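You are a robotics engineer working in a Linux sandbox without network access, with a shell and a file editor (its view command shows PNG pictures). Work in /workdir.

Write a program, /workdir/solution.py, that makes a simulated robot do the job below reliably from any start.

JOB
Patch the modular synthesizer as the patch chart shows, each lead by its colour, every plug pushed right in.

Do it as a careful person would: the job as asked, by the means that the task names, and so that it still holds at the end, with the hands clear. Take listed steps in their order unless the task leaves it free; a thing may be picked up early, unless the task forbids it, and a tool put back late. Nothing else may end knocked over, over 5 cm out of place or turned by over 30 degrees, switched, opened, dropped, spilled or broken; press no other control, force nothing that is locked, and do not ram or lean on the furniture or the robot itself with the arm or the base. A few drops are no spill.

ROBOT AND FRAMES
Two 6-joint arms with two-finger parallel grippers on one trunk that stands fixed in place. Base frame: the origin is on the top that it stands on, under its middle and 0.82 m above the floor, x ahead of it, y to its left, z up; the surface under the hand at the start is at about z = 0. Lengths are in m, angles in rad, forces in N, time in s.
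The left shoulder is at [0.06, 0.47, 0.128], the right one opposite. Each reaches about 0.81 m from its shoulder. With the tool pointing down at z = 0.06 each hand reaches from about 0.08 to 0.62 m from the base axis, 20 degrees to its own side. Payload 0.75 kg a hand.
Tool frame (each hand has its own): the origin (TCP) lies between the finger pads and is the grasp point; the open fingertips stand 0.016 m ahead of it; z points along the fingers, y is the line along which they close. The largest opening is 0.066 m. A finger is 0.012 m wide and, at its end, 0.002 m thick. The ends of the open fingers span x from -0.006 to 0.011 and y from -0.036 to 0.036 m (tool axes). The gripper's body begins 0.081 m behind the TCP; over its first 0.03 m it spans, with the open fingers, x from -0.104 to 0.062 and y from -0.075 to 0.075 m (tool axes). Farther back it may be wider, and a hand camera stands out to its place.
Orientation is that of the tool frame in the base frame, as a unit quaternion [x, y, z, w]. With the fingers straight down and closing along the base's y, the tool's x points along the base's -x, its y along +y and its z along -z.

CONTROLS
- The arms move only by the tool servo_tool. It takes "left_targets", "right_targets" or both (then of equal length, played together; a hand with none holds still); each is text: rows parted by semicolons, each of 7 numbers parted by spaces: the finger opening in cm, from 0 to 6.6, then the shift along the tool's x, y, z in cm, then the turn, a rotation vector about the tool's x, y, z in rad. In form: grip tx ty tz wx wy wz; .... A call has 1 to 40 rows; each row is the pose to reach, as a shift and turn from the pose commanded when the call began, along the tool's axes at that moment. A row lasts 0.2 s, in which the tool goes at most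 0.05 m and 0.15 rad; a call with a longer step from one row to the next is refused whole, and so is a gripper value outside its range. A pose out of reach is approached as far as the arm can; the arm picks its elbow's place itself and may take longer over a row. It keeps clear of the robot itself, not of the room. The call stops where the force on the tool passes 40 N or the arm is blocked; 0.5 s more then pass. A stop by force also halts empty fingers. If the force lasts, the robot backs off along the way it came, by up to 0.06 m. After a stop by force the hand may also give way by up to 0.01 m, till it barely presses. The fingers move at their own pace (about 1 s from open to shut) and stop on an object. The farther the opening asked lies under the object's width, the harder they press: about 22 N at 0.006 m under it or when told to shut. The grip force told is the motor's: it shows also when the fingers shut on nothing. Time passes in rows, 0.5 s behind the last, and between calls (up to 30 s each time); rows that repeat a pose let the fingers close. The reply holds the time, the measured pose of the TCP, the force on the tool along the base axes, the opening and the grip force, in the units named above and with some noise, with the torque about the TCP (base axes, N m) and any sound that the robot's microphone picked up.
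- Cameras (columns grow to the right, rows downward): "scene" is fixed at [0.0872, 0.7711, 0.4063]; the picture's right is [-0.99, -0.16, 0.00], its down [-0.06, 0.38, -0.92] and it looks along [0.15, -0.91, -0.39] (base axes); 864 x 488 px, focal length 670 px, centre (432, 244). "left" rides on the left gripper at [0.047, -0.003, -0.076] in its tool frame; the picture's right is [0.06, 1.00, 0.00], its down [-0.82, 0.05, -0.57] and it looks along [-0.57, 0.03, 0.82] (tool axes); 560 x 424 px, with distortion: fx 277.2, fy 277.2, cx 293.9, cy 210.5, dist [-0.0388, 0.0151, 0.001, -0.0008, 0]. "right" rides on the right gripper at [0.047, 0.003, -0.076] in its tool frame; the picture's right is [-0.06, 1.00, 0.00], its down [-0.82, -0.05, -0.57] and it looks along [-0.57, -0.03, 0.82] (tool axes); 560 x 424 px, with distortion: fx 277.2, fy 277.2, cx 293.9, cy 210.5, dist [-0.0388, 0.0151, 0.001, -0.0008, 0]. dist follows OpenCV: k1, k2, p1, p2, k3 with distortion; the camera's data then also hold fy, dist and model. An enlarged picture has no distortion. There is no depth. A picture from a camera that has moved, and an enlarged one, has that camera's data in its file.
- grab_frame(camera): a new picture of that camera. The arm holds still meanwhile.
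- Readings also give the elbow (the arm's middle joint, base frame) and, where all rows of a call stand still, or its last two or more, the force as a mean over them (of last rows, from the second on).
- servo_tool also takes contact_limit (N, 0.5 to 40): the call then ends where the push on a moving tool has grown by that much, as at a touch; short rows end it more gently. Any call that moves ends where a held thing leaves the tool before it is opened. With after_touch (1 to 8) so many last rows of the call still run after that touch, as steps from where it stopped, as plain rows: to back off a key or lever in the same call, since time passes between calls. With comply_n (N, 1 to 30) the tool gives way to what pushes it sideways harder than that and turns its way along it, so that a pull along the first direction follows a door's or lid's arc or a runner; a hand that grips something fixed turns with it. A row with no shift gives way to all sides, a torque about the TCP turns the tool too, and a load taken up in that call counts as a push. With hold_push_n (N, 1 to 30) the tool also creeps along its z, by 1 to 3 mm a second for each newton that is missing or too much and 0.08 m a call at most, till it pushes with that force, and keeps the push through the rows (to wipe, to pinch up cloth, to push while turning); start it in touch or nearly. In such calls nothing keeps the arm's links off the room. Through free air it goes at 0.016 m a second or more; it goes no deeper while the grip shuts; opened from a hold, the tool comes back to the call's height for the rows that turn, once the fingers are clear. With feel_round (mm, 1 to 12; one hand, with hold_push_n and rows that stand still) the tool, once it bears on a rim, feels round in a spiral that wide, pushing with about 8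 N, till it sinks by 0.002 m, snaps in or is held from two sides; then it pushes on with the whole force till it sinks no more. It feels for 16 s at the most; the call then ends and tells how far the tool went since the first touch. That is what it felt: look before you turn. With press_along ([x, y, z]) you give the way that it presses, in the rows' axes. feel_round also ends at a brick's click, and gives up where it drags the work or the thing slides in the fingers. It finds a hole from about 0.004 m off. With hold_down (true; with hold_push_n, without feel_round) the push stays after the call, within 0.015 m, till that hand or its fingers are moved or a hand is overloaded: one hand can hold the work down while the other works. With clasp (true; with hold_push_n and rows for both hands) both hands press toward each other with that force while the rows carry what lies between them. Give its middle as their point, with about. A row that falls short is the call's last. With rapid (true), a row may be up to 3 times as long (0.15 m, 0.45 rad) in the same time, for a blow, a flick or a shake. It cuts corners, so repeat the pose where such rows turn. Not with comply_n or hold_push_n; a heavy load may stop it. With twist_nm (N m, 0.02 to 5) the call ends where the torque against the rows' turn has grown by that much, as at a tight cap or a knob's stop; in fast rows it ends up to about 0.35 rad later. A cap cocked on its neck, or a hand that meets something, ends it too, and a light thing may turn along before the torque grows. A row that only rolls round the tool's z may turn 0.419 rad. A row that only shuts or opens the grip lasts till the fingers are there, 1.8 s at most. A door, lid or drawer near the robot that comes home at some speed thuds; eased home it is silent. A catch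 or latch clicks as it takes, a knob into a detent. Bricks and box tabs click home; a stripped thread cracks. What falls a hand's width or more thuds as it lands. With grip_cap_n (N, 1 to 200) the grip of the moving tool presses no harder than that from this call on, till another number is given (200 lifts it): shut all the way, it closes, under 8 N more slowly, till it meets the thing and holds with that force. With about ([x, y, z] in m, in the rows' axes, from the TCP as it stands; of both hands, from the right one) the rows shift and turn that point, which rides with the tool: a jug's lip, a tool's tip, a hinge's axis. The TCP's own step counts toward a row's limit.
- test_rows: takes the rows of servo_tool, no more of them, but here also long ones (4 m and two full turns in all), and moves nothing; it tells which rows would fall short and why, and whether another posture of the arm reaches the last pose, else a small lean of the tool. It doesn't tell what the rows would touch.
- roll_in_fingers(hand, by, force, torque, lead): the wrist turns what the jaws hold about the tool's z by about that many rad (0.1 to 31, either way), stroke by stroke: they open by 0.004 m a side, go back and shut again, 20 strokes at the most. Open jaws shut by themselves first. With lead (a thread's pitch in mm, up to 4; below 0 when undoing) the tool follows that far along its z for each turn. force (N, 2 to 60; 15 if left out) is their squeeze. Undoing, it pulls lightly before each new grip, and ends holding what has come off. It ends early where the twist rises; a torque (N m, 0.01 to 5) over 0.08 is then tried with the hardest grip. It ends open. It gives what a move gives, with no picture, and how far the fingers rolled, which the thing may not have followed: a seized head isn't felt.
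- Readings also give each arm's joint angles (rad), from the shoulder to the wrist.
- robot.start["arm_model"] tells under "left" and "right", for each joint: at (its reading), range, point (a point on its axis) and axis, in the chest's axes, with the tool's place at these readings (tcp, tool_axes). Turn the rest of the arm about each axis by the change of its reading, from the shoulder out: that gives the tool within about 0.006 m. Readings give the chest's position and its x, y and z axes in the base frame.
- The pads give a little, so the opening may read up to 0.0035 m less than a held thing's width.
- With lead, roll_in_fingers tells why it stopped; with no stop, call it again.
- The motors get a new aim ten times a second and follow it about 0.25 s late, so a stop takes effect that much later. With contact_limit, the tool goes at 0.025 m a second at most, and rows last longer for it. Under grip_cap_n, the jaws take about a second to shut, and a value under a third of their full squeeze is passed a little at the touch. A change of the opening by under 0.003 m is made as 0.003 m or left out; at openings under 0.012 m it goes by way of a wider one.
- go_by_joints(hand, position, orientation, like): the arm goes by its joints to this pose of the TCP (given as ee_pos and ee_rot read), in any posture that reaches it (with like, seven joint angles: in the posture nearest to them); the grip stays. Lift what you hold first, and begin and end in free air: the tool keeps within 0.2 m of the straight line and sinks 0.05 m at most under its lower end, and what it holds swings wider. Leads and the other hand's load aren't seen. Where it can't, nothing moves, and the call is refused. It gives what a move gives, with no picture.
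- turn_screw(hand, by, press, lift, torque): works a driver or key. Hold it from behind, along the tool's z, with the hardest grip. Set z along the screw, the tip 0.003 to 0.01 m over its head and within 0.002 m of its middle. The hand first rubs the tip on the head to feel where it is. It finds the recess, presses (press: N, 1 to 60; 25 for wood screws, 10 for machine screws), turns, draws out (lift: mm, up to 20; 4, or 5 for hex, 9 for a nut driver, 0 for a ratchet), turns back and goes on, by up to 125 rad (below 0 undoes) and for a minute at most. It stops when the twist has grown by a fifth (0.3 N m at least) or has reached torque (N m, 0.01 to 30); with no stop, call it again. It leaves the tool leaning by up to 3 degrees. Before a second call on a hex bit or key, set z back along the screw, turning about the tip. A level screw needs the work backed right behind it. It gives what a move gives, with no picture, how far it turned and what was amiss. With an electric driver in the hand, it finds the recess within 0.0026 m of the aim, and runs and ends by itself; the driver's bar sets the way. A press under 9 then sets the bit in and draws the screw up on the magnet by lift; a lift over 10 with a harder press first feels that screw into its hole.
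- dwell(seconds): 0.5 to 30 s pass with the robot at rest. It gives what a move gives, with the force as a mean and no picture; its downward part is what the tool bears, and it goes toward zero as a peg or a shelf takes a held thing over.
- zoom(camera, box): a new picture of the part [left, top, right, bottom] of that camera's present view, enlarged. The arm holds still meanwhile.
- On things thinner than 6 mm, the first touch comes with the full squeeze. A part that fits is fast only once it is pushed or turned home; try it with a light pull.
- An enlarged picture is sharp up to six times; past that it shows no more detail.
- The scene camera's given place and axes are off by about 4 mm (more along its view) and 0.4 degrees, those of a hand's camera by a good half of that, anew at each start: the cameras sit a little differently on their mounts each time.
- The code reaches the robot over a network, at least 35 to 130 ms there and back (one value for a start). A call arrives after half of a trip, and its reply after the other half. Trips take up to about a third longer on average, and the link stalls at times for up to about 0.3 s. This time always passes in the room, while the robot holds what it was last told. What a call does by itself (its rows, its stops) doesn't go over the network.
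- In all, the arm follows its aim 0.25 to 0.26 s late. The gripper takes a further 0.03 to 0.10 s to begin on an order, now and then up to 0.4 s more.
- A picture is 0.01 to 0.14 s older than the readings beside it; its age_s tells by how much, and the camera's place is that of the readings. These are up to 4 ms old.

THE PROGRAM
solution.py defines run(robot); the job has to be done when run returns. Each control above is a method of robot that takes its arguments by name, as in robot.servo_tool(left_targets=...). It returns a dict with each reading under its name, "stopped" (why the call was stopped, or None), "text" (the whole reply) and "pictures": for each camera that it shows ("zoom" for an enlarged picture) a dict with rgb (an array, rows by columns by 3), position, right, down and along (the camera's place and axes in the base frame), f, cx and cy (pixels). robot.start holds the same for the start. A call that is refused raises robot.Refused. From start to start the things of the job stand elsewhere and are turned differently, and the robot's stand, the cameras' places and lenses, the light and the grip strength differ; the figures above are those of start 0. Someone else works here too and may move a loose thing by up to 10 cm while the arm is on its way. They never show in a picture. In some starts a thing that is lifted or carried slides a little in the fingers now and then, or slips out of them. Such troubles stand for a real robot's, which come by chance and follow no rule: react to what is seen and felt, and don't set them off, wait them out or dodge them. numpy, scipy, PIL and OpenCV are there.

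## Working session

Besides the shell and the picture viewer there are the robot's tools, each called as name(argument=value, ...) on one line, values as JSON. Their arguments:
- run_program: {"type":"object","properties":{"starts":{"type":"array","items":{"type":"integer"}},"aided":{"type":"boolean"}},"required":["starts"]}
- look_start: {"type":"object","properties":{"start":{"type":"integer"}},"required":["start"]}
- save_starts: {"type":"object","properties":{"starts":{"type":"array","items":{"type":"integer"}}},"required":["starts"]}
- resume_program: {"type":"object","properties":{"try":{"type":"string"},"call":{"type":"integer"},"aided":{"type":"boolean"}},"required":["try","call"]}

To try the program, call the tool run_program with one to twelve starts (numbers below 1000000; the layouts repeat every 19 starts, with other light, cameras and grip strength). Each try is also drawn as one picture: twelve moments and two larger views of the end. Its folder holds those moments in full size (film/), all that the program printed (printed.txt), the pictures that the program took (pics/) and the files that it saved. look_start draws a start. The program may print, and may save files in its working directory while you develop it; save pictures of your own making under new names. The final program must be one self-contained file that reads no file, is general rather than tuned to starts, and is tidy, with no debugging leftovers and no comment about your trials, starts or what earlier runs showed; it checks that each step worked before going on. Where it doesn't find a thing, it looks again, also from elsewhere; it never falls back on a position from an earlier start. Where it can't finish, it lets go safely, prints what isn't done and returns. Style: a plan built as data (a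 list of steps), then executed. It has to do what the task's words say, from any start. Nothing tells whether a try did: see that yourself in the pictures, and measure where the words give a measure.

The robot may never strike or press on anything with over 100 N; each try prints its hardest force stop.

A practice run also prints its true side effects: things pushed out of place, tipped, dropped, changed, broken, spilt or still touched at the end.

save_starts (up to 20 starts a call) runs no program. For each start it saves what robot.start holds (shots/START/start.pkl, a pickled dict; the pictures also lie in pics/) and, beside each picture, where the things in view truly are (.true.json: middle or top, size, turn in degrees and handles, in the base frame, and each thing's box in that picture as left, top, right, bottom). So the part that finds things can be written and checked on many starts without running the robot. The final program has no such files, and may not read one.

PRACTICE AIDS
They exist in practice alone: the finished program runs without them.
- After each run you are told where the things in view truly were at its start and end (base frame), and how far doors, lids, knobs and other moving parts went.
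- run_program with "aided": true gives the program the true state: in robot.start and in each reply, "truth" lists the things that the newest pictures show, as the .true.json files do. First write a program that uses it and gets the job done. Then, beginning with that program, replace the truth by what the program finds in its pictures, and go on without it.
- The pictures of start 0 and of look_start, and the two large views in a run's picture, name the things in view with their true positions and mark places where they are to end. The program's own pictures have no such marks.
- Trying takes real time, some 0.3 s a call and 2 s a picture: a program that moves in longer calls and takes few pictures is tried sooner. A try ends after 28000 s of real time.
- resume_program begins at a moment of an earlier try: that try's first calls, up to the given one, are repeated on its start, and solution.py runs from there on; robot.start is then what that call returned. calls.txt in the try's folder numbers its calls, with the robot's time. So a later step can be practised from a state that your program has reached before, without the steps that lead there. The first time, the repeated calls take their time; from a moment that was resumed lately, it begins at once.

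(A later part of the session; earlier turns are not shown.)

```bash
cd /workdir; cat src/g_job.py
```

```text
# ---------------------------------------------------------------- moving about and looking

HOME_WITHIN = 0.0013


class Lead:
    """A patch lead: its colour and jacks, where a loose plug of it is about, and its plugs and cord as last seen."""

    def __init__(self, colour, *jacks):
        self.colour, self.name, self.jacks = colour, name_of(colour), list(jacks)
        self.place, self.loose, self.cord = None, [], None


def patch_of(centre, half):
    """A few points that span a level patch."""
    return centre + box(half[0] * np.linspace(-1, 1, 5), half[1] * np.linspace(-1, 1, 5), (0,))


def tinge(view, lead, place):
    """How much of a lead's colour a view shows where a plug would stand in the jack at `place`."""
    return view.sample(likeness(view, lead.colour), along_plug((place, -UP))[None]).mean()


def agree(views):
    """Shift the cameras of some close views so that all show the jacks where the first does; returns its shift."""
    known = [view for view in views if view.shift is not None]
    for view in known[1:]:
        view.place, view.shift = view.place + known[0].shift - view.shift, known[0].shift
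    return known[0].shift if known else np.zeros(3)


class Workplace:
    """The two hands, and what they have seen.  `plugged` jacks hold a plug, and `home` ones one that is right in."""

    def __init__(self, robot):
        self.link, self.room = Link(robot), Room()
        self.hands = left, right = [Hand(self.link, name) for name in HANDS]
        left.other, right.other = right, left
        for hand in self.hands:
            hand.parked = hand.chain.true_joints(np.array([0.3, 0.9 * hand.chain.shoulder[1], 0.25]), tool_axes(np.pi))
        self.panel, self.chart, self.leads = None, None, []
        self.plugged, self.home = set(), set()

    def go(self, hand, q):
        """Take a hand to a posture by a clear way; an empty other hand makes room if need be."""
        other = hand.other
        if hand.chain.room(q) < 0:
            raise Trouble(f"the {hand.name} hand can't reach that far")
        near = other.hold is None and hand_gap(hand, q, hand.opening(), (other.joints(), other.opening())) < 0.02
        path = None if near else self.room.route(hand, q)
        if path is None and other.hold is None and np.abs(other.joints() - other.parked).max() > 0.1:
            self.park(other)
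            path = self.room.route(hand, q)
        if path is None:
            raise Trouble(f"the {hand.name} hand finds no clear way")
        hand.follow(path)
        hand.rest()

    def park(self, hand):
        path = self.room.route(hand, hand.parked)
        if path is None:
            raise Trouble(f"the {hand.name} hand finds no way out")
        hand.follow(path)

    def go_to_see(self, hands, points, distances, wish, other=None):
        """Take the best placed of some empty hands to where it sees these points, and the other out of its sight."""
        options = [(*self.room.viewpoint(hand, points, distances, wish, other), hand) for hand in hands if hand.hold is None]
        q, _, hand = min(options, key=lambda option: option[1])
        if q is None:
            raise Trouble(f"no hand can look at {np.round(points.mean(0), 2)}")
        hand.grip, rest = WIDE, hand.other
        if rest.hold is None and other is None:
            hidden = [1 - np.mean(in_sight(hand.imagine(q, WIDE, (posture, WIDE)), points)) for posture in (rest.joints(), rest.parked)]
            if hidden[0] > hidden[1] + 0.05:
                self.park(rest)
        self.go(hand, q)
        return hand

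    def views_of(self, points, distances, most, look=lambda hand: hand.look(), along=-UP, apart=0.55):
        """The growing list of up to so many pictures of some points, each from a new side, from the second on."""
        views = []
        while len(views) < most:
            sights = [unit(points.mean(0) - view.place) for view in views]
            views.append(look(self.go_to_see(self.hands, points, distances, looking(along, sights, apart))))
            if len(views) > 1:
                yield views

    def jack_view(self, hand, jacks):
        """An enlarged view of some jacks; its `shift` tells how far off it shows them, or those near by."""
        places = np.array([self.panel.jack(jack) for jack in jacks])
        view = hand.look(places.mean(0) + 0.017 * UP, 0.1 + norm(np.ptp(places, axis=0)) / 2)
        rings = self.panel.rings(view, 0.0025)
        empty = set(rings) - self.plugged
        shifts = [view.on_level([rings[jack]], PANEL_Z)[0] - self.panel.jack(jack) for jack in empty & set(jacks) or empty or rings]
        view.shift = np.median(shifts, 0) if shifts else None
        return view

    def refurnish(self, but=None):
        cords = [lead.cord for lead in self.leads if lead.cord is not None]
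        self.room.furnish(self.panel, self.chart, self.plugged - {but}, cords)

    def seated(self, lead):
        """The plugs of a lead that are in their jacks."""
        return [(self.panel.jack(jack), -UP) for jack in lead.jacks if jack in self.plugged]

    def calibrate(self):
        """Find the panel, and fit both arms' errors to views of it."""
        calibration = Calibration(dict(zip(HANDS, self.hands)))
        for hand in self.hands:
            hand.grip = WIDE
        for x, y in ((0.28, -0.06), (0.3, -0.18), (0.3, 0.06), (0.22, -0.1), (0.37, -0.1), (0.22, 0.06), (0.37, 0.06)):
            hand = self.go_to_see(self.hands, patch_of([x, y, PANEL_Z], (0.07, 0.21)), (0.28, 0.42), looking())
            if calibration.add(hand.look()):
                break
        else:
            raise Trouble("the synthesizer is not to be seen")
        self.room.furnish(calibration.panel)
        for hand in self.hands[::-1]:
            self.park(hand.other)
            good = 0
            for q in calibration.viewpoints(hand, 8):
                self.go(hand, q)
                good += calibration.add(hand.look())
            if good < 5:
                raise Trouble(f"the {hand.name} camera can't make out the panel")
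        self.panel = calibration.panel
        self.refurnish()

    def read_chart(self):
        """Read the leads off the chart, which leans behind the synthesizer, until two views agree."""
        frame, readings, patches = np.array([Y, unit([0.6, 0, 0.8]), unit([0.8, 0, -0.6])]), [], []
        middle, sights = self.panel.centre + [0.29, 0.0, 0.07], []
        for shift in (0.0, 0.0, 0.1, -0.1, 0.0, 0.05, -0.05, 0.17, -0.17):
            points = middle + box(np.linspace(-0.13, 0.13, 7) + shift * (not readings), (-0.05, 0, 0.05), (0,)) @ frame
            view = self.go_to_see(self.hands, points, (0.38, 0.46), looking(frame[2], sights, 0.35)).look()
            discs = chart_discs(view)
            patch = read_patch(view, discs) if discs else None
            if patch:
                ray = view.rays([np.mean(list(discs.values()), 0)])[0]
                middle = view.place + ray * ((middle - view.place) @ frame[2]) / (ray @ frame[2])
                sights.append(ray)
                readings.append((view, discs))
                patches.append([jacks for _, *jacks in patch])
                if patches.count(patches[-1]) >= 2:
                    self.chart, self.leads = chart_corners(readings), [Lead(*lead) for lead in patch]
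                    return self.refurnish()
        raise Trouble("the chart can't be read")

    def zones(self):
        """The middles of the patches in which leads may lie."""
        around = [(0, 0.23), (0, -0.23), (0, 0), (-0.15, 0.1), (-0.15, -0.1), (0.13, 0.1), (0.13, -0.1), (0, 0.38), (0, -0.38)]
        return self.panel.world(np.c_[around, np.full(len(around), 0.02 - PANEL_Z)])

    def spot_plugs(self, lead, views, near, within):
        """Note the loose plugs of a lead that some views show: those neither in a jack nor marks on the chart."""
        seats = np.reshape([self.panel.jack(jack) + z * UP for jack in self.plugged for z in (0.012, 0.024, 0.036)], (-1, 3))
        plugs = [plug for plug in search_plugs(views, lead.colour, near, within) if middle_of(plug)[2] > 0.003
                 and Body([self.chart]).distance(middle_of(plug)) > 0.002 and np.all(norm(seats - middle_of(plug)) > 0.0095)]
        if plugs:
            lead.loose, lead.place = plugs[:2 - len(self.seated(lead))], middle_of(plugs[0])
        return plugs

    def find_leads(self):
        """See where the leads lie, on either side of the synthesizer."""
        for middle in self.zones()[:2]:
            views = next(self.views_of(patch_of(middle, (0.14, 0.04)), (0.27, 0.36), 2))
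            for lead in self.leads:
                self.spot_plugs(lead, views, middle, 0.25)

    def whereabouts(self, lead):
        """The places at which to look for a loose plug of a lead, the likeliest first."""
        places, zones = [] if lead.place is None else [lead.place], self.zones()
        for place, _ in self.seated(lead):
            places = [there + unit(place - there) * [1, 1, 0] * beyond(norm(place - there), 0.23) for there in places]
            places += [] if lead.cord is None else [lead.cord[-1]]
            zones = zones[norm(zones - place) < CORD + 0.08]
        return places + list(zones[np.argsort(norm(zones - places[0]))] if places else zones)

    def locate(self, lead):
        """Look for a loose plug of a lead: first where it is thought to be, then all round."""
        for i, place in enumerate(self.whereabouts(lead)):
            for views in self.views_of(patch_of(place, (0.06, 0.06)), (0.24, 0.36), 3 if i < 2 else 2):
                if self.spot_plugs(lead, views, place, 0.25):
                    return
        raise Trouble(f"no loose {lead.name} plug is to be seen")

    def place_panel(self, views):
        """Find the synthesizer in views from above, whether or not it has been moved; tells whether that worked."""
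        panels = [refine_panel(view, self.panel if len(self.panel.rings(view)) >= 3 else guess_panel(view, self.panel))
                  for view in views]
        stands = np.reshape([panel.stand for panel in panels if panel], (-1, 3))
        alike = max(([other for other in stands if norm((other - stand) * [1, 1, 0.1]) < 0.003] for stand in stands), key=len, default=[])
        if len(alike) < 2:
            return sum(len(self.panel.rings(view)) for view in views) >= 4
        panel = Panel(*np.mean(alike, 0))
        if norm(panel.world(GRID) - self.panel.world(GRID)).max() > 0.0017:
            self.panel = panel
        return True

    def trace(self, lead, views):
        """Note how a lead with a plug in a jack runs; tells whether the views bear that out."""
        plugs, lead.loose = self.seated(lead), []
        if len(plugs) == 1:
            self.spot_plugs(lead, views, plugs[0][0], CORD + 0.05)
        lead.cord, score = trace_cord(views, lead.colour, *(plugs + lead.loose)[:2])
        return score > 0.2 and len(plugs + lead.loose) == 2

    def survey(self):
        """Look from above: where the synthesizer stands, whether its plugs are still there, and how the cords run."""
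        for hand in self.hands:
            if hand.hold is None and brush(hand.pose(), AJAR, self.room.cords, 0.06) > 0:
                self.park(hand)
        carried = any(hand.hold for hand in self.hands)
        leads = [lead for lead in self.leads if self.seated(lead) and not (carried and lead.cord is None)]
        points = np.vstack([patch_of(self.panel.centre + 0.05 * UP, (0.11, 0.18))]
                           + [patch_of(self.whereabouts(lead)[0], (0.04, 0.03)) for lead in leads if len(self.seated(lead)) == 1])
        placed = False
        for views in self.views_of(points, (0.32, 0.42), 5):
            placed = placed or (len(views) > 2 and self.place_panel(views))
            leads = [lead for lead in leads if not (placed and self.trace(lead, views))]
            if placed and not leads:
                break
        if not placed:
            raise Trouble("the synthesizer is not to be seen")
        for lead in self.leads:
            lead.cord = lead.cord if self.seated(lead) else None
            for jack in self.home.intersection(lead.jacks):
                if max(tinge(view, lead, self.panel.jack(jack)) for view in views) < 0.3:
                    self.home.discard(jack)
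        self.refurnish()

    def close_views(self, jacks, most):
        """The growing list of close views of the plugs in some jacks, from their sides."""
        points = np.vstack([along_plug((self.panel.jack(jack), -UP)) for jack in jacks])
        along = unit(0.5 * X - np.sign(points[:, 1].mean()) * 0.5 * Y - UP)
        for views in self.views_of(points, (0.24, 0.36), most, lambda hand: self.jack_view(hand, jacks), along, 0.8):
            yield views, agree(views)

    def examine(self, lead, jack):
        """The plug in a jack as it stands; None if there is none."""
        place = self.panel.jack(jack)
        for views, shift in self.close_views([jack], 5):
            height = measure_seat(views, lead.colour, place + shift)
            if height is not None:
                return place + shift + height * UP, -UP
        plug = measure_plug(views, lead.colour, (place + 0.004 * UP, -UP))
        if plug is not None and norm((plug[0] - place)[:2]) < 0.004:
            return plug
        if np.median([tinge(view, lead, place) for view in views]) > 0.45:
            raise Trouble(f"the {lead.name} plug in jack {jack} can't be made out")
        return None


# ---------------------------------------------------------------- the job

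STIFFNESS = np.array([200.0, 215.0, 230.0, 70.0, 60.0, 10.0])
FAULTS = (Trouble, ArithmeticError, ValueError, cv2.error)
TRIES, ROUNDS = 9, 3


def covers(lead, jack):
    """Whether a lead, its cord laid to the back, would lie over a jack."""
    offsets = JACKS[jack] - np.linspace(*(JACKS[key] for key in lead.jacks), 20)
    return np.any((np.abs(offsets[:, 1]) < 0.02) & (offsets[:, 0] > -0.01))


class Job(Workplace):
    """The steps of the plan, and what they are made of."""

    # ---- taking a plug

    def pick_up(self, lead, jack):
        """Take a loose plug of a lead; returns the hand that holds it."""
        if not lead.loose:
            self.locate(lead)
        plugs, lead.loose, seated = lead.loose, [], self.seated(lead)
        hold, toward = hold_at(UPRIGHT, ON_BARREL), top_of((seated + plugs)[0])
        costs = {hand.name: self.room.plan_setting(hand, hold, self.panel.jack(jack), toward)[1] for hand in self.hands}
        grasps = [self.room.plan_grasp(hand, plug, costs) for hand in self.hands for plug in plugs]
        grasp = min(filter(None, grasps), key=lambda grasp: grasp.cost, default=None)
        if grasp is None:
            self.pull_free(lead, plugs[0])
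        hand, lead.place, above = grasp.hand, middle_of(grasp.plug), backed(grasp.pose, 0.05)
        far_end = (seated + [plug for plug in plugs if plug is not grasp.plug] + plugs)[0]
        sight = unit(lead.place - hand.camera_at(*above)[0])
< truncated lines 288-409 >
..._held(hand)
            place = self.sight_pin(hand, lead, jack, (p, rot), sights)
            if not is_upright(hand.hold):
                break
            p, rot = aim((place + nudge * unit(rot[:, 0] * [1, 1, 0]), -UP), hand.hold, rot)
            if self.enter(hand, p, rot):
                return self.push_home(hand, lead, jack, place, rot)
        hand.move(p + 0.07 * UP, rot)
        raise Trouble(f"the pin doesn't find jack {jack}" if is_upright(hand.hold) else "the plug has shifted in the fingers")

    def height(self, hand, p, rot):
        """How far the plug in a hand is above where the pose (p, rot) has it."""
        return (to_world(hand.pose(), hand.hold)[0] - to_world((p, rot), hand.hold)[0])[2]

    def enter(self, hand, p, rot):
        """Slip the pin into the jack with a light push; tells whether it is in.

        The joints stick and slip, so the pin is aimed over and over until it stops on the arc
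        along which the shoulder will take it to the hole.
        """
        tip = hand.hold[0] + PIN * hand.hold[1]
        for within in np.linspace(0.0003, 0.0008, 14):
            now, axes = hand.pose()
            off, arc = now + axes @ tip - p - rot @ tip - PIN * UP, hand.chain.jacobian(hand.joints(), tip)[:, 1]
            if norm(off - arc * off[2] / arc[2]) < within and -0.0005 < off[2] < 0.0065:
                break
            hand.move(p + PIN * UP + arc * np.clip(off[2], 0.002, 0.0045) / arc[2], rot, pace=0.003)
        hand.sink(off[2] + 0.004, tip)
        if self.height(hand, p, rot) > 0.0105:
            self.push(hand, p, rot, (2, 4))
        if self.height(hand, p, rot) > 0.0112:
            return False
        hand.way = np.sign(hand.chain.true_joints(p, rot) - hand.chain.true_joints(p + PIN * UP, rot)) * [0, 1, 1, 1, 1, 1]
        return True

    def push(self, hand, p, rot, forces):
        """Push straight down.  The soft joints would push askew, so each is wound up by its share."""
        pad, side = hand.hold[0] - hand.hold[1] * slant_and_behind(hand.hold)[1], np.zeros(3)
        for force in forces:
            q = hand.chain.true_joints(p + beyond(self.height(hand, p, rot), 0.003) * UP, rot)
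            wind = hand.chain.jacobian(q, hand.hold[0]).T @ (side - force * UP) / STIFFNESS
            hand.servo([hand.chain.read_pose(q + hand.lead[:, 0] + hand.lead[:, 1] * hand.way + wind)] * 3)
            now, axes = hand.pose()
            side[:2] -= 600 * (now + axes @ pad - p - rot @ pad)[:2]
            if force >= 8 and self.height(hand, p, rot) < 0.0:
                break

    def standing_out(self, hand, lead, jack):
        """How far both cameras see a plug stand out of its jack; None if they can't tell."""
        views = [self.jack_view(eye, [jack]) for eye in (hand, hand.other)]
        return measure_seat(views, lead.colour, self.panel.jack(jack) + agree(views))

    def push_home(self, hand, lead, jack, place, rot):
        """Push a plug that is in its jack until it is seen to be home, and let it go."""
        self.plugged.add(jack)
        if lead.cord is None:
            lead.cord = arch((place, -UP), self.room.far_end)
        for forces in ((2, 5, 8, 10, 12, 14, 15), (5, 9, 12, 15, 17), (6, 10, 14, 17, 20)):
            self.push(hand, *aim((place, -UP), hand.hold, rot, 0.02), forces)
            hand.rest()
            height = self.standing_out(hand, lead, jack)
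            if height is None or height < HOME_WITHIN:
                break
            hand.hold = to_tool(hand.pose(), (place + height * UP, -UP))
            if not is_upright(hand.hold):
                break
        self.let_go(hand, 0.019, 0.04)
        self.refurnish()
        height = self.standing_out(hand, lead, jack)
        if height is None or height > HOME_WITHIN:
            raise Trouble(f"the {lead.name} plug is not seen to be home in jack {jack}")
        self.home.add(jack)

    def press_again(self, lead, jack):
        """Look at a jack in which a plug was left, and push that home if it stands out."""
        plug, hold = self.examine(lead, jack), hold_at(UPRIGHT, ON_BARREL)
        if plug is None:
            self.plugged.discard(jack)
            lead.place = self.panel.jack(jack)
            raise Trouble(f"jack {jack} has no plug in it")
        if plug[0][2] < PANEL_Z + HOME_WITHIN:
            return self.home.add(jack)
        cord = lead.cord if jack == lead.jacks[0] or len(self.seated(lead)) == 1 else lead.cord[::-1]
        self.room.far_end, self.room.tethered = (cord[-1] - (BARREL + RELIEF) * UP, -UP), False
        self.refurnish(but=jack)
        options = [(*self.room.plan_setting(hand, hold, plug[0], cord[8]), hand) for hand in self.hands]
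        pose, _, hand = min(options, key=lambda option: option[1])
        if pose is None:
            raise Trouble(f"no hand can reach jack {jack}")
        hand.grip = 0.019
        self.go(hand, hand.chain.true_joints(*backed(pose, 0.05)))
        self.watch(hand, pose, self.panel.jack(jack), [])
        views = [self.jack_view(eye, [jack]) for eye in (hand, hand.other)]
        place = self.panel.jack(jack) + agree(views)
        plug = measure_plug(views, lead.colour, plug) or plug
        self.close_on(hand, hold, aim((plug[0], -UP), hold, pose[1]))
        hand.hold = to_tool(hand.pose(), (place + (plug[0][2] - PANEL_Z) * UP, -UP))
        self.push_home(hand, lead, jack, place, pose[1])

    # ---- moving cords

    def pull_cord(self, cord, pulls):
        """Take a cord with the hand that can best do one of the pulls, and leave it at the end of that."""
        options = [(*self.room.plan_pull(hand, cord, pulls), hand) for hand in self.hands if pulls]
        _, rot, path, hand = min(options, key=lambda option: option[0], default=(None,) * 4)
        if path is None:
            raise Trouble("no hand can take the cord")
        hand.grip = AJAR
        self.go(hand, hand.chain.true_joints(*backed((path[0], rot), 0.04)))
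        hand.move(path[0], rot, pace=0.015)
        hand.settle(path[0], rot, 0.002, PAD, 2)
        hand.set_grip(0.0)
        hand.follow(hand.chain.true_joints(path[1:], rot), pace=0.015)
        self.let_go(hand, AJAR, 0.05)
        return path[-1] + rot @ PAD

    def pull_free(self, lead, plug):
        """Drag a plug that no hand can take to a free spot, by its cord."""
        views = list(self.views_of(along_plug(plug, np.linspace(0, 0.1, 11)), (0.24, 0.36), 3))[-1]
        cord, _ = trace_cord(views, lead.colour, measure_plug(views, lead.colour, plug) or plug, length=0.11)
        tops = [top_of(seated) for seated in self.seated(lead)] or [cord[-1] * [1, 1, 0]]
        targets = tops[0] * [1, 1, 0] + self.room.rng.uniform([-0.2, -0.2, 0.04], [0.2, 0.2, 0.06], (3000, 3))
        costs = (60 * beyond(0.07, self.room.free_space(targets)) + 3 * norm(targets - cord[0]) + 30 * beyond(0.2, norm(targets[:, :2]))
                 + 30 * beyond(0.04, norm(targets - cord[0])))
        pulls = []
        for k in range(4, len(cord) - 1, 2):
            reach = 0.82 * (CORD - k * STEP)
            totals = costs + unless(norm(targets - tops[0]) < reach) + 0.1 * k
            pulls.append((k, swing(cord[k], targets[np.argmin(totals)], tops, [reach]), totals.min()))
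        lead.place = self.pull_cord(cord, pulls) * [1, 1, 0.4]
        raise Trouble(f"the {lead.name} plug had to be pulled free")

    def dress(self, lead, places):
        """Bend the loop of a finished lead over, so that it lies low and away from some places."""
        tops, s = lead.cord[[0, -1]], np.linspace(0, 1, 12)[:, None, None]
        targets = tops.mean(0) * [1, 1, 0] + self.room.rng.uniform([-0.14, -0.14, 0.06], [0.14, 0.14, 0.12], (6000, 3))
        loops = np.vstack([(1 - s) ** 2 * top + 2 * s * (1 - s) * (top + 0.03 * UP) + s ** 2 * targets for top in tops])
        harm = nuisance(loops, places)
        costs = (60 * harm.max(0) + 200 * harm.mean(0) + 15 * targets[:, 2] - 5 * self.panel.local(targets)[:, 0]
                 + unless(self.room.free_space(targets) > 0.026))
        for other in self.leads:
            if other.place is not None and len(self.seated(other)) < 2:
                costs += 15 * beyond(0.12, norm((targets - other.place)[:, :2]))
        pulls = []
        for k in range(len(lead.cord) // 3, 2 * len(lead.cord) // 3 + 1, 2):
            reaches = 0.8 * np.array([k * STEP, CORD - k * STEP])
            slack = reaches - norm(targets[:, None] - tops)
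            totals = costs + unless(slack.min(1) > 0) + 15 * slack.sum(1)
            if totals.min() < np.inf:
                pulls.append((k, swing(lead.cord[k], targets[np.argmin(totals)], tops, reaches), totals.min()))
        target = self.pull_cord(lead.cord, pulls)
        lead.cord = loops[:, np.argmin(norm(targets - target))]
        self.refurnish()
        self.survey()

    def tidy(self):
        """Bend the finished cords out of the way of the jacks that are still empty."""
        places = np.array([self.panel.jack(jack) for lead in self.leads for jack in lead.jacks if jack not in self.plugged])
        leads = [lead for lead in self.leads if self.home.issuperset(lead.jacks)] if len(places) else []
        for _ in range(3):
            lead = max(leads, key=lambda lead: nuisance(lead.cord, places).max(), default=None)
            if lead is None or nuisance(lead.cord, places).max() < 0.022:
                return
            leads.remove(lead)
            self.dress(lead, places)

    # ---- the steps

    def lay_down(self, hand, lead):
        """Put the plug in a hand down on a free spot near by, and let it go."""
        q = self.room.plan_laying(hand)
        path = None if q is None else self.room.route(hand, q)
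        if path is not None:
            hand.follow(path)
        self.lose(hand, lead)
        self.let_go(hand, AJAR, 0.04)

    def lose(self, hand, lead):
        """Note that the plug of a lead has left a hand."""
        lead.place = hand.pose()[0] * [1, 1, 0] + 0.03 * UP
        lead.cord = arch(self.room.far_end, to_world(hand.pose(), hand.hold))

    def recover(self, lead, jack, give_up):
        """After trouble, part the hands.  One keeps a loose plug, or lays it down if `give_up`."""
        holders = [hand for hand in self.hands if hand.hold and jack not in self.plugged]
        keeper = next((hand for hand in holders if hand.grips_plug()), None)
        if holders and keeper is None:
            self.lose(holders[0], lead)
        for hand in self.hands:
            if hand is not keeper and hand.grip < WIDE:
                self.let_go(hand, max(hand.grip, 0.019), 0.04)
        if keeper and give_up:
            self.lay_down(keeper, lead)
        self.refurnish()
        if give_up or keeper is None:
            self.survey()

    def plug_in(self, lead, jack):
        """Get a plug of a lead home in a jack."""
        failures = 0
        for attempt in range(TRIES):
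            try:
                if attempt:
                    self.recover(lead, jack, failures > 3)
                if jack in self.plugged:
                    return self.press_again(lead, jack)
                hand = next((hand for hand in self.hands if hand.hold), None)
                if hand is None:
                    hand, failures = self.pick_up(lead, jack), 0
                for _ in range(3):
                    if is_upright(hand.hold):
                        return self.set_plug(hand, lead, jack)
                    hand = self.hand_over(hand, lead, jack)
                raise Trouble("the plug doesn't come upright")
            except FAULTS as fault:
                say(f"{lead.name} lead, jack {jack}: {fault}; trying again")
                failures += 1
        self.recover(lead, jack, True)
        raise Trouble(f"the {lead.name} lead is not home in jack {jack}")

    def inspect(self):
        """Look at all plugs once more, a few at a time, and closely at those that leave a doubt."""
        leads = {jack: lead for lead in self.leads for jack in lead.jacks if jack in self.home}
        for column in range(0, 6, 2):
            doubtful = [jack for jack in leads if jack[0] in (column, column + 1)]
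            for views, shift in self.close_views(doubtful, 4) if doubtful else ():
                heights = {jack: measure_seat(views, leads[jack].colour, self.panel.jack(jack) + shift) for jack in doubtful}
                doubtful = [jack for jack, height in heights.items() if height is None or height > HOME_WITHIN]
                if not doubtful:
                    break
            for jack in doubtful:
                try:
                    plug = self.examine(leads[jack], jack)
                    if plug is None or plug[0][2] > PANEL_Z + HOME_WITHIN:
                        self.home.discard(jack)
                except Trouble as trouble:
                    say(trouble)

    def withdraw(self):
        """Let go of everything, and take both hands clear."""
        for hand in self.hands:
            if hand.grip < AJAR:
                self.let_go(hand, AJAR, 0.04)
        for hand in sorted(self.hands, key=lambda hand: -hand.pose()[0][2]):
            self.go(hand, hand.parked)

    # ---- the plan

    def undone(self):
        return [(lead, jack) for lead in self.leads for jack in lead.jacks if jack not in self.home]

    def patch_steps(self):
        """The steps for what is still undone.  Leads that would lie over other leads' jacks come last."""
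        steps, left = [], [lead for lead in self.leads if not self.home.issuperset(lead.jacks)]
        while left:
            lead = min(left, key=lambda lead: (
                sum(covers(lead, jack) for other in left if other is not lead for jack in other.jacks), min(lead.jacks)))
            left.remove(lead)
            place = self.panel.centre if lead.place is None else lead.place
            for jack in sorted(set(lead.jacks) - self.home, key=lambda jack: norm(self.panel.jack(jack) - place)):
                steps += [("plug_in", lead, jack), ("survey",)]
            steps.append(("tidy",))
        return steps + [("inspect",)]


def execute(job, plan):
    """Carry out the steps of a plan; tells whether all of them worked."""
    worked = True
    for action, *arguments in plan:
        try:
            getattr(job, action)(*arguments)
        except FAULTS as fault:
            say(f"{action} did not work out: {fault}")
            worked = False
    return worked


def run(robot):
    job = Job(robot)
    preparation = [("calibrate",), ("read_chart",), ("find_leads",)]
    ready = all(any(execute(job, [step]) for _ in range(ROUNDS)) for step in preparation)
    for _ in range(ROUNDS):
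        if ready and job.undone():
            execute(job, job.patch_steps())
    execute(job, [("withdraw",)])
    if not job.leads:
        say("Not done: no lead is patched.")
    for lead, jack in job.undone():
        say(f"Not done: the {lead.name} lead is not home in the jack in column {jack[0] + 1}, row {jack[1] + 1}.")
```

```bash
cd /workdir; sed -n 280,415p src/g_job.py
```

```text
        costs = {hand.name: self.room.plan_setting(hand, hold, self.panel.jack(jack), toward)[1] for hand in self.hands}
        grasps = [self.room.plan_grasp(hand, plug, costs) for hand in self.hands for plug in plugs]
        grasp = min(filter(None, grasps), key=lambda grasp: grasp.cost, default=None)
        if grasp is None:
            self.pull_free(lead, plugs[0])
        hand, lead.place, above = grasp.hand, middle_of(grasp.plug), backed(grasp.pose, 0.05)
        far_end = (seated + [plug for plug in plugs if plug is not grasp.plug] + plugs)[0]
        sight = unit(lead.place - hand.camera_at(*above)[0])
        views = [self.go_to_see([hand], along_plug(grasp.plug), (0.17, 0.3), looking(-UP, [sight], 0.6)).look(lead.place, 0.1)]
        hand.grip = AJAR
        self.go(hand, hand.chain.true_joints(*above))
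        plug = measure_plug([hand.look(lead.place, 0.1)] + views, lead.colour, grasp.plug)
        if plug is None:
            raise Trouble(f"the {lead.name} plug is not where it was seen")
        grasp = self.room.plan_grasp(hand, plug, costs)
        if grasp is None:
            self.pull_free(lead, plug)
        hand.grip = grasp.opening
        self.go(hand, hand.chain.true_joints(*backed(grasp.pose, 0.04)))
        self.close_on(hand, grasp.hold, grasp.pose)
        self.room.far_end, self.room.tethered = far_end, bool(seated)
        lead.cord, lead.place = None, lead.place if seated else middle_of(far_end)
        self.refurnish()
        hand.move(*raised(hand.pose(), 0.04))
        self.check_held(hand)
        return hand

    def close_on(self, hand, hold, pose):
        """Go in along the fingers and grip a plug."""
        hand.move(*backed(pose, 0.009))
        hand.settle(*backed(pose, 0.009), 0.0015, PAD, 2)
        hand.move(*pose, pace=0.004)
        hand.settle(*pose, 0.0007, PAD, 3)
        hand.rest()
        hand.set_grip(0.0)
        self.check_held(hand)
        hand.hold = hold

    def check_held(self, hand):
        if not hand.grips_plug():
            raise Trouble(f"the {hand.name} hand has no plug in its fingers")

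    def let_go(self, hand, opening, way):
        """Open the fingers and back out along them, as far as the arm can."""
        hand.set_grip(opening)
        hand.hold, pose = None, hand.pose()
        ways = way * np.linspace(0.25, 1, 4)
        postures = hand.chain.true_joints(*backed(pose, ways[:, None]))
        clear = (hand.chain.room(postures) > 0.0) & ((ways < 0.056) | (self.room.gap(hand, postures, opening) > 0.01))
        if clear[0]:
            hand.move(*backed(pose, ways[np.cumprod(clear).sum() - 1]))
        hand.rest()

    def hand_over(self, giver, lead, jack):
        """Pass the plug to the other hand: upright if it is held by its pin, and else by its pin."""
        taker, meeting = giver.other, self.room.plan_meeting(giver, self.panel.jack(jack))
        if meeting is None:
            raise Trouble("the hands find no way to meet")
        q, pose, hold = meeting
        self.go(giver, q)
        self.check_held(giver)
        taker.grip = AJAR
        self.go(taker, taker.chain.true_joints(*backed(pose, 0.06)))
        taker.move(*backed(pose, 0.03))
        taker.rest()
        guess = to_world(giver.pose(), giver.hold)
        plug = measure_plug([eye.look(middle_of(guess), 0.08) for eye in (taker, giver)], lead.colour, guess)
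        if plug is None:
            raise Trouble(f"the {lead.name} plug can't be made out in the {giver.name} hand")
        giver.hold, pose = to_tool(giver.pose(), plug), aim(plug, hold, pose[1], 0.05)
        if gripper(AJAR).gap(pose, gripper(giver.opening()), giver.pose()) < -0.001:
            raise Trouble("the plug has shifted in the fingers")
        self.close_on(taker, hold, pose)
        self.let_go(giver, AJAR, 0.1)
        self.check_held(taker)
        return taker

    # ---- setting a plug

    def bring_over(self, hand, jack):
        """Bring an upright plug high over its jack; returns the pose at which it will be home."""
        for _ in range(3):
            panel, place = self.panel, self.panel.jack(jack)
            pose, _ = self.room.plan_setting(hand, hand.hold, place, top_of(self.room.far_end))
            if pose is None:
                raise Trouble(f"the {hand.name} hand can't reach jack {jack}")
            self.go(hand, hand.chain.true_joints(*raised(pose, 0.07)))
            self.check_held(hand)
            if len(panel.rings(hand.look())) < 3:
                self.survey()
            if self.panel is panel:
                return pose
        raise Trouble("the synthesizer is not where it was")

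    def watch(self, hand, pose, place, sights):
        """Place the other hand's camera so that it sees a plug go into its jack, from the side and from a new one."""
        postures = np.vstack([hand.chain.true_joints(*raised(pose, (0.02, 0.0, 0.07))), hand.chain.true_joints(*backed(pose, 0.05))])
        points = place + np.array([0.0, 0.004, 0.008, 0.011, 0.014, 0.017, 0.02, 0.024, 0.03, 0.04])[:, None] * UP
        heading, novelty = unit(pose[1][:2, 0]), looking(np.zeros(3), sights, 0.45)

        def wish(sights):
            return 2.5 * (unit(sights[:, :2]) @ heading) ** 2 + 8 * (sights[:, 2] + 0.62) ** 2 + novelty(sights)

        self.go_to_see([hand.other], points, (0.25, 0.42), wish, (postures, 0.012))
        sights.append(unit(place - hand.other.camera_at(*hand.other.pose())[0]))

    def sight_pin(self, hand, lead, jack, pose, sights):
        """Measure the plug that hovers over a jack; returns the jack's place as the holder sees it."""
        views = [self.jack_view(eye, [jack]) for eye in (hand, hand.other)[:1 + bool(sights)]]
        held = views[0].tcp, views[0].tool_axes
        for _ in range(3):
            self.watch(hand, pose, self.panel.jack(jack), sights)
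            views.append(self.jack_view(hand.other, [jack]))
            shift, rough = agree(views), measure_plug(views, lead.colour, to_world(held, hand.hold))
            plug, sure = measure_pin(views, lead.colour, rough or to_world(held, hand.hold))
            if sure:
                break
        if not sure and rough is None:
            raise Trouble(f"the {lead.name} plug can't be made out in the {hand.name} hand")
        hand.hold = to_tool(held, plug)
        return self.panel.jack(jack) + shift

    def set_plug(self, hand, lead, jack):
        """Bring an upright plug to its jack, slip it in and push it home."""
        (p, rot), sights = self.bring_over(hand, jack), []
        for nudge in (0.0, 0.0, 0.0007, -0.0007):
            hand.move(p + 0.02 * UP, rot, pace=0.015)
            hand.settle(p + 0.02 * UP, rot, 0.003, hand.hold[0], 2)
            hand.rest()
            self.check_held(hand)
            place = self.sight_pin(hand, lead, jack, (p, rot), sights)
            if not is_upright(hand.hold):
                break
            p, rot = aim((place + nudge * unit(rot[:, 0] * [1, 1, 0]), -UP), hand.hold, rot)
            if self.enter(hand, p, rot):
                return self.push_home(hand, lead, jack, place, rot)
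```

```bash
cd /workdir; cat src/a_base.py
```

```text
"""Patch a modular synthesizer as its patch chart shows.

The panel's jacks serve as the target on which both arms and their cameras are calibrated.
Each plug is picked up where it lies and passed between the hands until one holds it upright.
That hand sets it over its jack and pushes it home while the other hand's camera watches.
"""
import collections
import copy
import functools
import itertools

import cv2
import numpy as np
from scipy import ndimage
from scipy.spatial import ConvexHull, cKDTree
from scipy.spatial.distance import cdist
from scipy.spatial.transform import Rotation

HANDS = ("left", "right")
X, Y, UP = np.eye(3)

# The synthesizer, in its own frame: origin in the middle of the panel, x towards the knobs.
PANEL_Z = 0.054
MAT_Z = 0.008
HALF_CASE = np.array([0.075, 0.154])
JACKS = {(c, r): np.array([0.0145 - 0.034 * r, 0.12 - 0.048 * c, 0.0])
         for c in range(6) for r in range(3)}
GRID = np.array(list(JACKS.values()))
KNOBS = np.array([[0.061, 0.12 - 0.048 * c, 0.006] for c in range(6)])
RING_RADIUS = 0.0056


class Trouble(Exception):
    """A step did not work out."""


def say(*words):
    print(*words, flush=True)


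# ---------------------------------------------------------------- geometry
# Most of these work on single vectors and rotations as well as on stacks of them.

def unit(v):
    v = np.asarray(v, float)
    return v / (np.linalg.norm(v, axis=-1, keepdims=True) + 1e-12)


def norm(v):
    return np.linalg.norm(v, axis=-1)


def dot(u, v):
    return np.sum(u * v, axis=-1)


def apply(rot, v):
    return (rot @ np.asarray(v)[..., None])[..., 0]


def undo(rot):
    return np.swapaxes(rot, -1, -2)


def turn(vector):
    return cv2.Rodrigues(np.asarray(vector, float))[0]


def turn_of(matrix):
    return Rotation.from_matrix(matrix).as_rotvec()


def spin(axis, angle):
    x, y, z = axis
    cross, angle = np.array([[0, -z, y], [z, 0, -x], [-y, x, 0]]), np.asarray(angle)[..., None, None]
    return np.eye(3) + np.sin(angle) * cross + (1 - np.cos(angle)) * (cross @ cross)


def wrap(angle):
    return (angle + np.pi) % (2 * np.pi) - np.pi


def angle_about(axis, u, v):
    return np.arctan2(np.cross(u, v) @ axis, dot(u, v) - (u @ axis) * (v @ axis))


def tool_axes(heading, pitch=0.0, roll=0.0):
    """Fingers down with the tool's x along `heading`, then pitched about y and rolled about x."""
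    return spin(UP, heading) @ np.diag([1.0, -1.0, -1.0]) @ spin(Y, pitch) @ spin(X, roll)


def beyond(value, limit):
    return np.maximum(value - limit, 0.0)


def gauss_newton(residuals, x, steps, rounds):
    """Least squares with a numerical Jacobian; returns the solution and its information matrix."""
    x = np.array(x, float)
    for _ in range(rounds):
        e = residuals(x)
        jac = np.array([(residuals(x + d) - e) / h for d, h in zip(np.diag(steps), steps)]).T
        info = jac.T @ jac
        x -= np.linalg.solve(info, jac.T @ e)
    return x, info


class View:
    """A picture with the place and the axes (right, down, along) of its camera."""

    def __init__(self, picture, place=None, axes=None):
        told = np.array([picture[k] for k in ("right", "down", "along")], float).T
        self.told_place = np.array(picture["position"], float)
        self.told_axes = Rotation.from_matrix(told).as_matrix()
        self.place = self.told_place if place is None else place
        self.axes = self.told_axes if axes is None else axes
        self.rgb = np.asarray(picture["rgb"])
        self.size = np.array(self.rgb.shape[1::-1])
        self.focal = np.array([picture["f"], picture.get("fy", picture["f"])], float)
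        self.centre = np.array([picture["cx"], picture["cy"]], float) - 0.5
        self.dist = np.array(picture.get("dist", np.zeros(5)), float)

    def project(self, points, place=None, axes=None):
        d = (points - (self.place if place is None else place)) @ (self.axes if axes is None else axes)
        x, y = np.moveaxis(d[..., :2] / np.maximum(d[..., 2:], 1e-4), -1, 0)
        k1, k2, p1, p2, k3 = self.dist
        r = np.minimum(x * x + y * y, 3.0)
        g = 1 + r * (k1 + r * (k2 + r * k3))
        bent = [x * g + 2 * p1 * x * y + p2 * (r + 2 * np.minimum(x * x, 3.0)),
                y * g + 2 * p2 * x * y + p1 * (r + 2 * np.minimum(y * y, 3.0))]
        return np.stack(bent, -1) * self.focal + self.centre

    def rays(self, pixels):
        flat = ((np.asarray(pixels, float) - self.centre) / self.focal).reshape(-1, 1, 2)
        flat = cv2.undistortPoints(flat, np.eye(3), self.dist)[:, 0]
        return unit(np.c_[flat, np.ones(len(flat))] @ self.axes.T)

    def on_level(self, pixels, z):
        rays = self.rays(pixels)
        return self.place + rays * ((z - self.place[2]) / np.minimum(rays[:, 2:], -1e-3))

    def shows(self, pixels, margin=0):
        return np.all((pixels >= margin) & (pixels <= self.size - 1 - margin), axis=-1)

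    def sample(self, image, points):
        """The image's values where an (m, n, 3) array of points falls; zero outside."""
        pixels = np.clip(self.project(points), -1e4, 1e4).astype(np.float32)
        return cv2.remap(image, pixels[..., 0], pixels[..., 1], cv2.INTER_LINEAR)

    def grey(self):
        return self.rgb.astype(np.float32).mean(2)


def level_map(centre, axes, half, step):
    """Points of a level raster about `centre`; rows run along the first axis."""
    a, b = (np.arange(-round(h / step), round(h / step) + 1) * step for h in half)
    return centre + a[:, None, None] * axes[:, 0] + b[None, :, None] * axes[:, 1]


# ---------------------------------------------------------------- the arms

class Chain:
    """One arm's kinematics, and the errors between its readings and the truth.

    The errors are six joint offsets, the shift and tilt of the arm's foot, and the shift and
    turn of the camera on its mount.
    """
    SPREAD = np.array([0.05] * 6 + [0.005] * 3 + [0.01] * 2 + [0.002] * 3 + [0.003] * 3)
    WAIST_AT_TRUNK = 1.335

    def __init__(self, start, hand):
        model = start["arm_model"][hand]
        chest, origin = np.array(start["chest axes"], float).T, np.array(start["chest position"])
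        moving = [i for i, axis in enumerate(model["axis"]) if norm(axis) > 0.5]
        self.moving = moving
        self.at = np.array(model["at"])[moving]
        self.low, self.high = np.array(model["range"])[moving].T
        self.points = np.array(model["point"])[moving] @ chest.T + origin
        self.axes = unit(np.array(model["axis"])[moving] @ chest.T)
        self.tcp = chest @ model["tcp"] + origin
        self.tool = Rotation.from_matrix(chest @ np.array(model["tool_axes"]).T).as_matrix()
        self.shoulder = self.points[1]
        self.errors = np.zeros(len(self.SPREAD))

    def links(self, q):
        """The TCP, the tool's axes and the joints' places as the readings would give them."""
        rot, shift, joints = np.eye(3), np.zeros(np.shape(q)[:-1] + (3,)), []
        for axis, point, angle in zip(self.axes, self.points, (q - self.at).T):
            joints.append(rot @ point + shift)
            rot = rot @ spin(axis, angle)
            shift = joints[-1] - rot @ point
        return rot @ self.tcp + shift, rot @ self.tool, joints

    def read_pose(self, q):
        return self.links(q)[:2]

    def read_joints(self, p, rot):
        """The joint angles (elbow up, wrist bent forward) for a pose; NaN if out of reach."""
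        a, (_, shoulder, elbow, _, wrist, _) = self.axes, self.points
        change = rot @ self.tool.T
        goal = p + change @ (wrist - self.tcp) - shoulder
        upper, fore = elbow - shoulder, wrist - elbow
        bend = (dot(goal, goal) - upper @ upper - fore @ fore) / (2 * norm(upper) * norm(fore))
        now = angle_about(a[2], upper, fore)
        t2 = np.sign(now) * np.arccos(np.where(np.abs(bend) <= 1, bend, np.nan)) - now
        t0 = angle_about(a[0], wrist - shoulder, goal)
        t1 = angle_about(a[1], upper + spin(a[2], t2) @ fore, apply(spin(a[0], -t0), goal))
        rest = undo(spin(a[0], t0) @ spin(a[1], t1) @ spin(a[2], t2)) @ change
        last = rest @ a[5]
        t4 = np.arccos(np.clip(last @ a[3], -1, 1)) - self.at[4]
        t3 = angle_about(a[3], spin(a[4], t4) @ a[5], last)
        rest = undo(spin(a[3], t3) @ spin(a[4], t4)) @ rest
        t5 = angle_about(a[5], a[4], rest @ a[4])
        return wrap(self.at + np.stack([t0, t1, t2, t3, t4, t5], -1))

    def true_pose(self, q, errors=None):
        e = self.errors if errors is None else errors
        p, rot = self.read_pose(q + e[:6])
        tilt = turn([e[9], e[10], 0.0])
        return self.shoulder + (p - self.shoulder) @ tilt.T + e[6:9], tilt @ rot

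    def true_joints(self, p, rot):
        """The readings at which the tool truly has this pose; NaN if out of reach."""
        e = self.errors
        tilt = turn([e[9], e[10], 0.0])
        return wrap(self.read_joints(self.shoulder + (p - e[6:9] - self.shoulder) @ tilt, tilt.T @ rot) - e[:6])

    def true_camera(self, q, place, axes, errors=None):
        """Where a hand camera truly is whose place and axes are told so at the readings q."""
        e = self.errors if errors is None else errors
        (p0, r0), (p, rot) = self.read_pose(q), self.true_pose(q, e)
        return p + rot @ (r0.T @ (place - p0) + e[11:14]), rot @ turn(e[14:17]) @ r0.T @ axes

    def jacobian(self, q, point):
        """How a point of the tool frame moves with each joint."""
        p, rot = self.true_pose(q + 1e-5 * np.eye(7, 6))
        places = p + rot @ point
        return (places[:6] - places[6]).T / 1e-5

    def forearm(self, q):
        """Points along the forearm and the wrist."""
        p, _, joints = self.links(q)
        elbow, wrist = joints[2], joints[4]
        return np.stack([elbow + s * (wrist - elbow) for s in (0.2, 0.4, 0.6, 0.8, 1)] + [0.8 * wrist + 0.2 * p], -2)

    def room(self, q):
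        """How far the arm is from its stops, a stretched elbow, a straight wrist and the trunk."""
        limits = [(q - self.low).min(-1), (self.high - q).min(-1), q[..., 2] - 0.2, q[..., 4] - 0.2,
                  4 * (self.WAIST_AT_TRUNK - q[..., 0])]
        return np.nan_to_num(np.min(limits, 0), nan=-1.0)


class Hand:
    """Moves one arm in true coordinates.

    Friction makes every joint stop short of its command.  The command therefore leads the goal
    by a sag and half a dead band for each joint, which are learnt from move to move.
    """
    HALF_BAND = np.array([0.002, 0.019, 0.007, 0.004, 0.005, 0.003])

    def __init__(self, link, name):
        self.link, self.name = link, name
        self.chain = Chain(link.state, name)
        self.grip = min(link.state[name + "_width"], 0.066)
        self.command = self.read_pose()
        self.lead = np.c_[np.zeros(6), self.HALF_BAND]
        self.doubt = np.array([np.diag([h, h / 3]) ** 2 for h in self.HALF_BAND])
        self.way = np.zeros(6)
        self.white, self.other, self.hold, self.parked = np.ones(3), None, None, None
        self.lens = View(link.state["pictures"][name])
        p, rot = self.read_pose()
        self.mount = rot.T @ (self.lens.told_place - p), rot.T @ self.lens.told_axes

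    def read(self, what):
        return self.link.state[f"{self.name}_{what}"]

    def read_pose(self):
        return np.array(self.read("ee_pos")), Rotation.from_quat(self.read("ee_rot")).as_matrix()

    def joints(self):
        told = np.array(self.read("joint angles"))[self.chain.moving]
        fine = self.chain.read_joints(*self.read_pose())
        return fine if np.abs(fine - told).max() < 0.02 else told

    def pose(self):
        return self.chain.true_pose(self.joints())

    def opening(self):
        return round(self.read("width"), 3)

    def grips_plug(self):
        """Whether the fingers are shut on something as thick as a plug's pin or barrel."""
        return self.grip == 0.0 and 0.0008 < self.read("width") < 0.0115

    def camera_at(self, p, rot):
        e = self.chain.errors
        return p + rot @ (self.mount[0] + e[11:14]), rot @ turn(e[14:17]) @ self.mount[1]

    def servo(self, poses):
        """Send poses, given like the readings, as the rows of one call."""
        p0, r0 = self.command
        rows = [np.r_[100 * self.grip, 100 * r0.T @ (p - p0), turn_of(r0.T @ rot)] for p, rot in poses]
        text = "; ".join(" ".join(f"{x:.5f}" for x in row) for row in rows)
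        reply = self.link.call("servo_tool", **{self.name + "_targets": text})
        self.command = poses[-1]
        stopped = reply["stopped"] or ("out of reach" if "out of reach" in reply["text"] else None)
        if stopped:
            self.take_up_command()
            raise Trouble(f"the {self.name} hand was stopped: {stopped}")

    def take_up_command(self):
        """Give the present pose as an absolute command, so that the command is known again."""
        self.command, self.way = self.read_pose(), np.zeros(6)
        p, rot = self.chain.read_pose(self.joints() + self.lead[:, 0])
        try:
            self.link.call("go_by_joints", hand=self.name, position=list(p), like=self.read("joint angles"),
                           orientation=list(Rotation.from_matrix(rot).as_quat()))
            self.command = p, rot
        except Trouble:
            self.doubt[:, 0, 0] += (2 * self.HALF_BAND) ** 2

        self.grip = opening
        self.servo([self.command] * 2)

    def follow(self, path, pace=0.03):
        """Follow a path of joint readings."""
        before = self.joints()
        poses, q = [self.command], before
        for goal in path:
            self.way = np.where(np.abs(goal - q) > 0.0007, np.sign(goal - q), self.way)
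            q = np.where(np.abs(goal - q) > 0.0007, goal, q)
            aim = goal + self.lead[:, 0] + self.lead[:, 1] * self.way
            (p0, r0), (p, rot) = poses[-1], self.chain.read_pose(aim)
            twist = turn_of(r0.T @ rot)
            count = int(max(norm(p - p0) / pace, norm(twist) / 0.14)) + 1
            poses += [(p0 + (p - p0) * i / count, r0 @ turn(twist * i / count)) for i in range(1, count + 1)]
        poses = poses[1:] + poses[-1:]
        for i in range(0, len(poses), 21):
            self.servo(poses[i:i + 21])
        self.learn(path[-1] - self.joints(), np.abs(path[-1] - before).max())

    def rest(self):
        """Put the command in the middle of the dead bands, so that the arm doesn't creep."""
        self.way = np.zeros(6)
        self.servo([self.chain.read_pose(self.joints() + self.lead[:, 0])])

    def sink(self, depth, point):
        """Lower a point of the tool by the shoulder alone.  The other joints rest, lest they slip."""
        q = self.joints()
        rate = -1 / self.chain.jacobian(q, point)[2, 1]
        self.way = np.eye(6)[1] * np.sign(rate)
        steps = [0.0] + [self.lead[1, 1] + abs(rate) * depth * share for share in (0.0, 0.3, 0.6, 1.0, 1.0)]
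        self.servo([self.chain.read_pose(q + self.lead[:, 0] + self.way * step) for step in steps])

    def learn(self, short, travel):
        for j, h in enumerate(self.HALF_BAND):
            self.doubt[j] += np.diag([0.0007 ** 2 + min(travel, 1.0) * (h / 2) ** 2, min(travel, 1.0) * (h / 6) ** 2])
            seen = np.array([1.0, self.way[j]])
            gain = self.doubt[j] @ seen / (seen @ self.doubt[j] @ seen + 0.0015 ** 2)
            self.lead[j] += gain * np.clip(short[j], -3 * h - 0.01, 3 * h + 0.01)
            self.lead[j, 1] = np.clip(self.lead[j, 1], 0.3 * h, 1.6 * h)
            self.doubt[j] -= np.outer(gain, seen @ self.doubt[j])

    def move(self, p, rot, pace=0.03):
        """Go a short way in a straight line."""
        p0, r0 = self.pose()
        twist = turn_of(r0.T @ rot)
        shares = np.linspace(0, 1, int(max(norm(p - p0) / (0.9 * pace), norm(twist) / 0.11)) + 2)[1:]
        path = self.chain.true_joints(p0 + shares[:, None] * (p - p0), r0 @ spin(unit(twist), shares * norm(twist)))
        if self.chain.room(path).min() < min(0.0, self.chain.room(self.joints())) - 0.02:
            raise Trouble(f"the {self.name} hand can't reach {np.round(p, 3)}")
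        self.follow(path, pace)

    def settle(self, p, rot, within, point=np.zeros(3), tries=5):
        """Correct the pose until `point` (tool frame) is that near its goal; returns what is left."""
        for i in range(tries + 1):
            now, axes = self.pose()
            miss = now + axes @ point - p - rot @ point
            if i == tries or np.all(np.abs(miss) <= within):
                return miss
            self.move(p, rot)

    def look(self, point=None, width=None):
        """A picture of the hand's camera: whole, or enlarged to `width` metres about `point`."""
        if point is None:
            view = View(self.link.call("grab_frame", camera=self.name)["pictures"][self.name])
        else:
            place, axes = self.camera_at(*self.pose())
            size = self.lens.size
            half = np.clip(width / norm(point - place) * self.lens.focal[0] / size[0], 0.17, 1.0) * size / 2
            middle = np.clip(self.lens.project(point, place, axes), half, size - half)
            box = [int(round(x)) for x in np.r_[middle - half, middle + half]]
            view = View(self.link.call("zoom", camera=self.name, box=box)["pictures"]["zoom"])
        view.hand, view.joints, view.opening, view.white = self, self.joints(), self.read("width"), self.white
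        view.place, view.axes = self.chain.true_camera(view.joints, view.told_place, view.told_axes)
        view.tool_axes = view.axes @ self.camera_at(np.zeros(3), np.eye(3))[1].T
        view.tcp = view.place - self.camera_at(np.zeros(3), view.tool_axes)[0]
        view.hands = [((view.tcp, view.tool_axes), self.opening()), (self.other.pose(), self.other.opening())]
        return view

    def imagine(self, q, opening, other):
        """The view from a posture, without a picture; `other` is the other hand's posture and opening."""
        view, pose = copy.copy(self.lens), self.chain.true_pose(q)
        view.place, view.axes = self.camera_at(*pose)
        view.hands = [(pose, opening), (self.other.chain.true_pose(other[0]), other[1])]
        return view


class Link:
    """Calls the robot and keeps its latest readings."""

    def __init__(self, robot):
        self.robot, self.state = robot, robot.start

    def call(self, control, **arguments):
        try:
            reply = getattr(self.robot, control)(**arguments)
        except self.robot.Refused as refusal:
            raise Trouble(f"{control} was refused: {refusal}") from refusal
        if "left_ee_pos" in reply:
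            self.state = reply
        return reply
```

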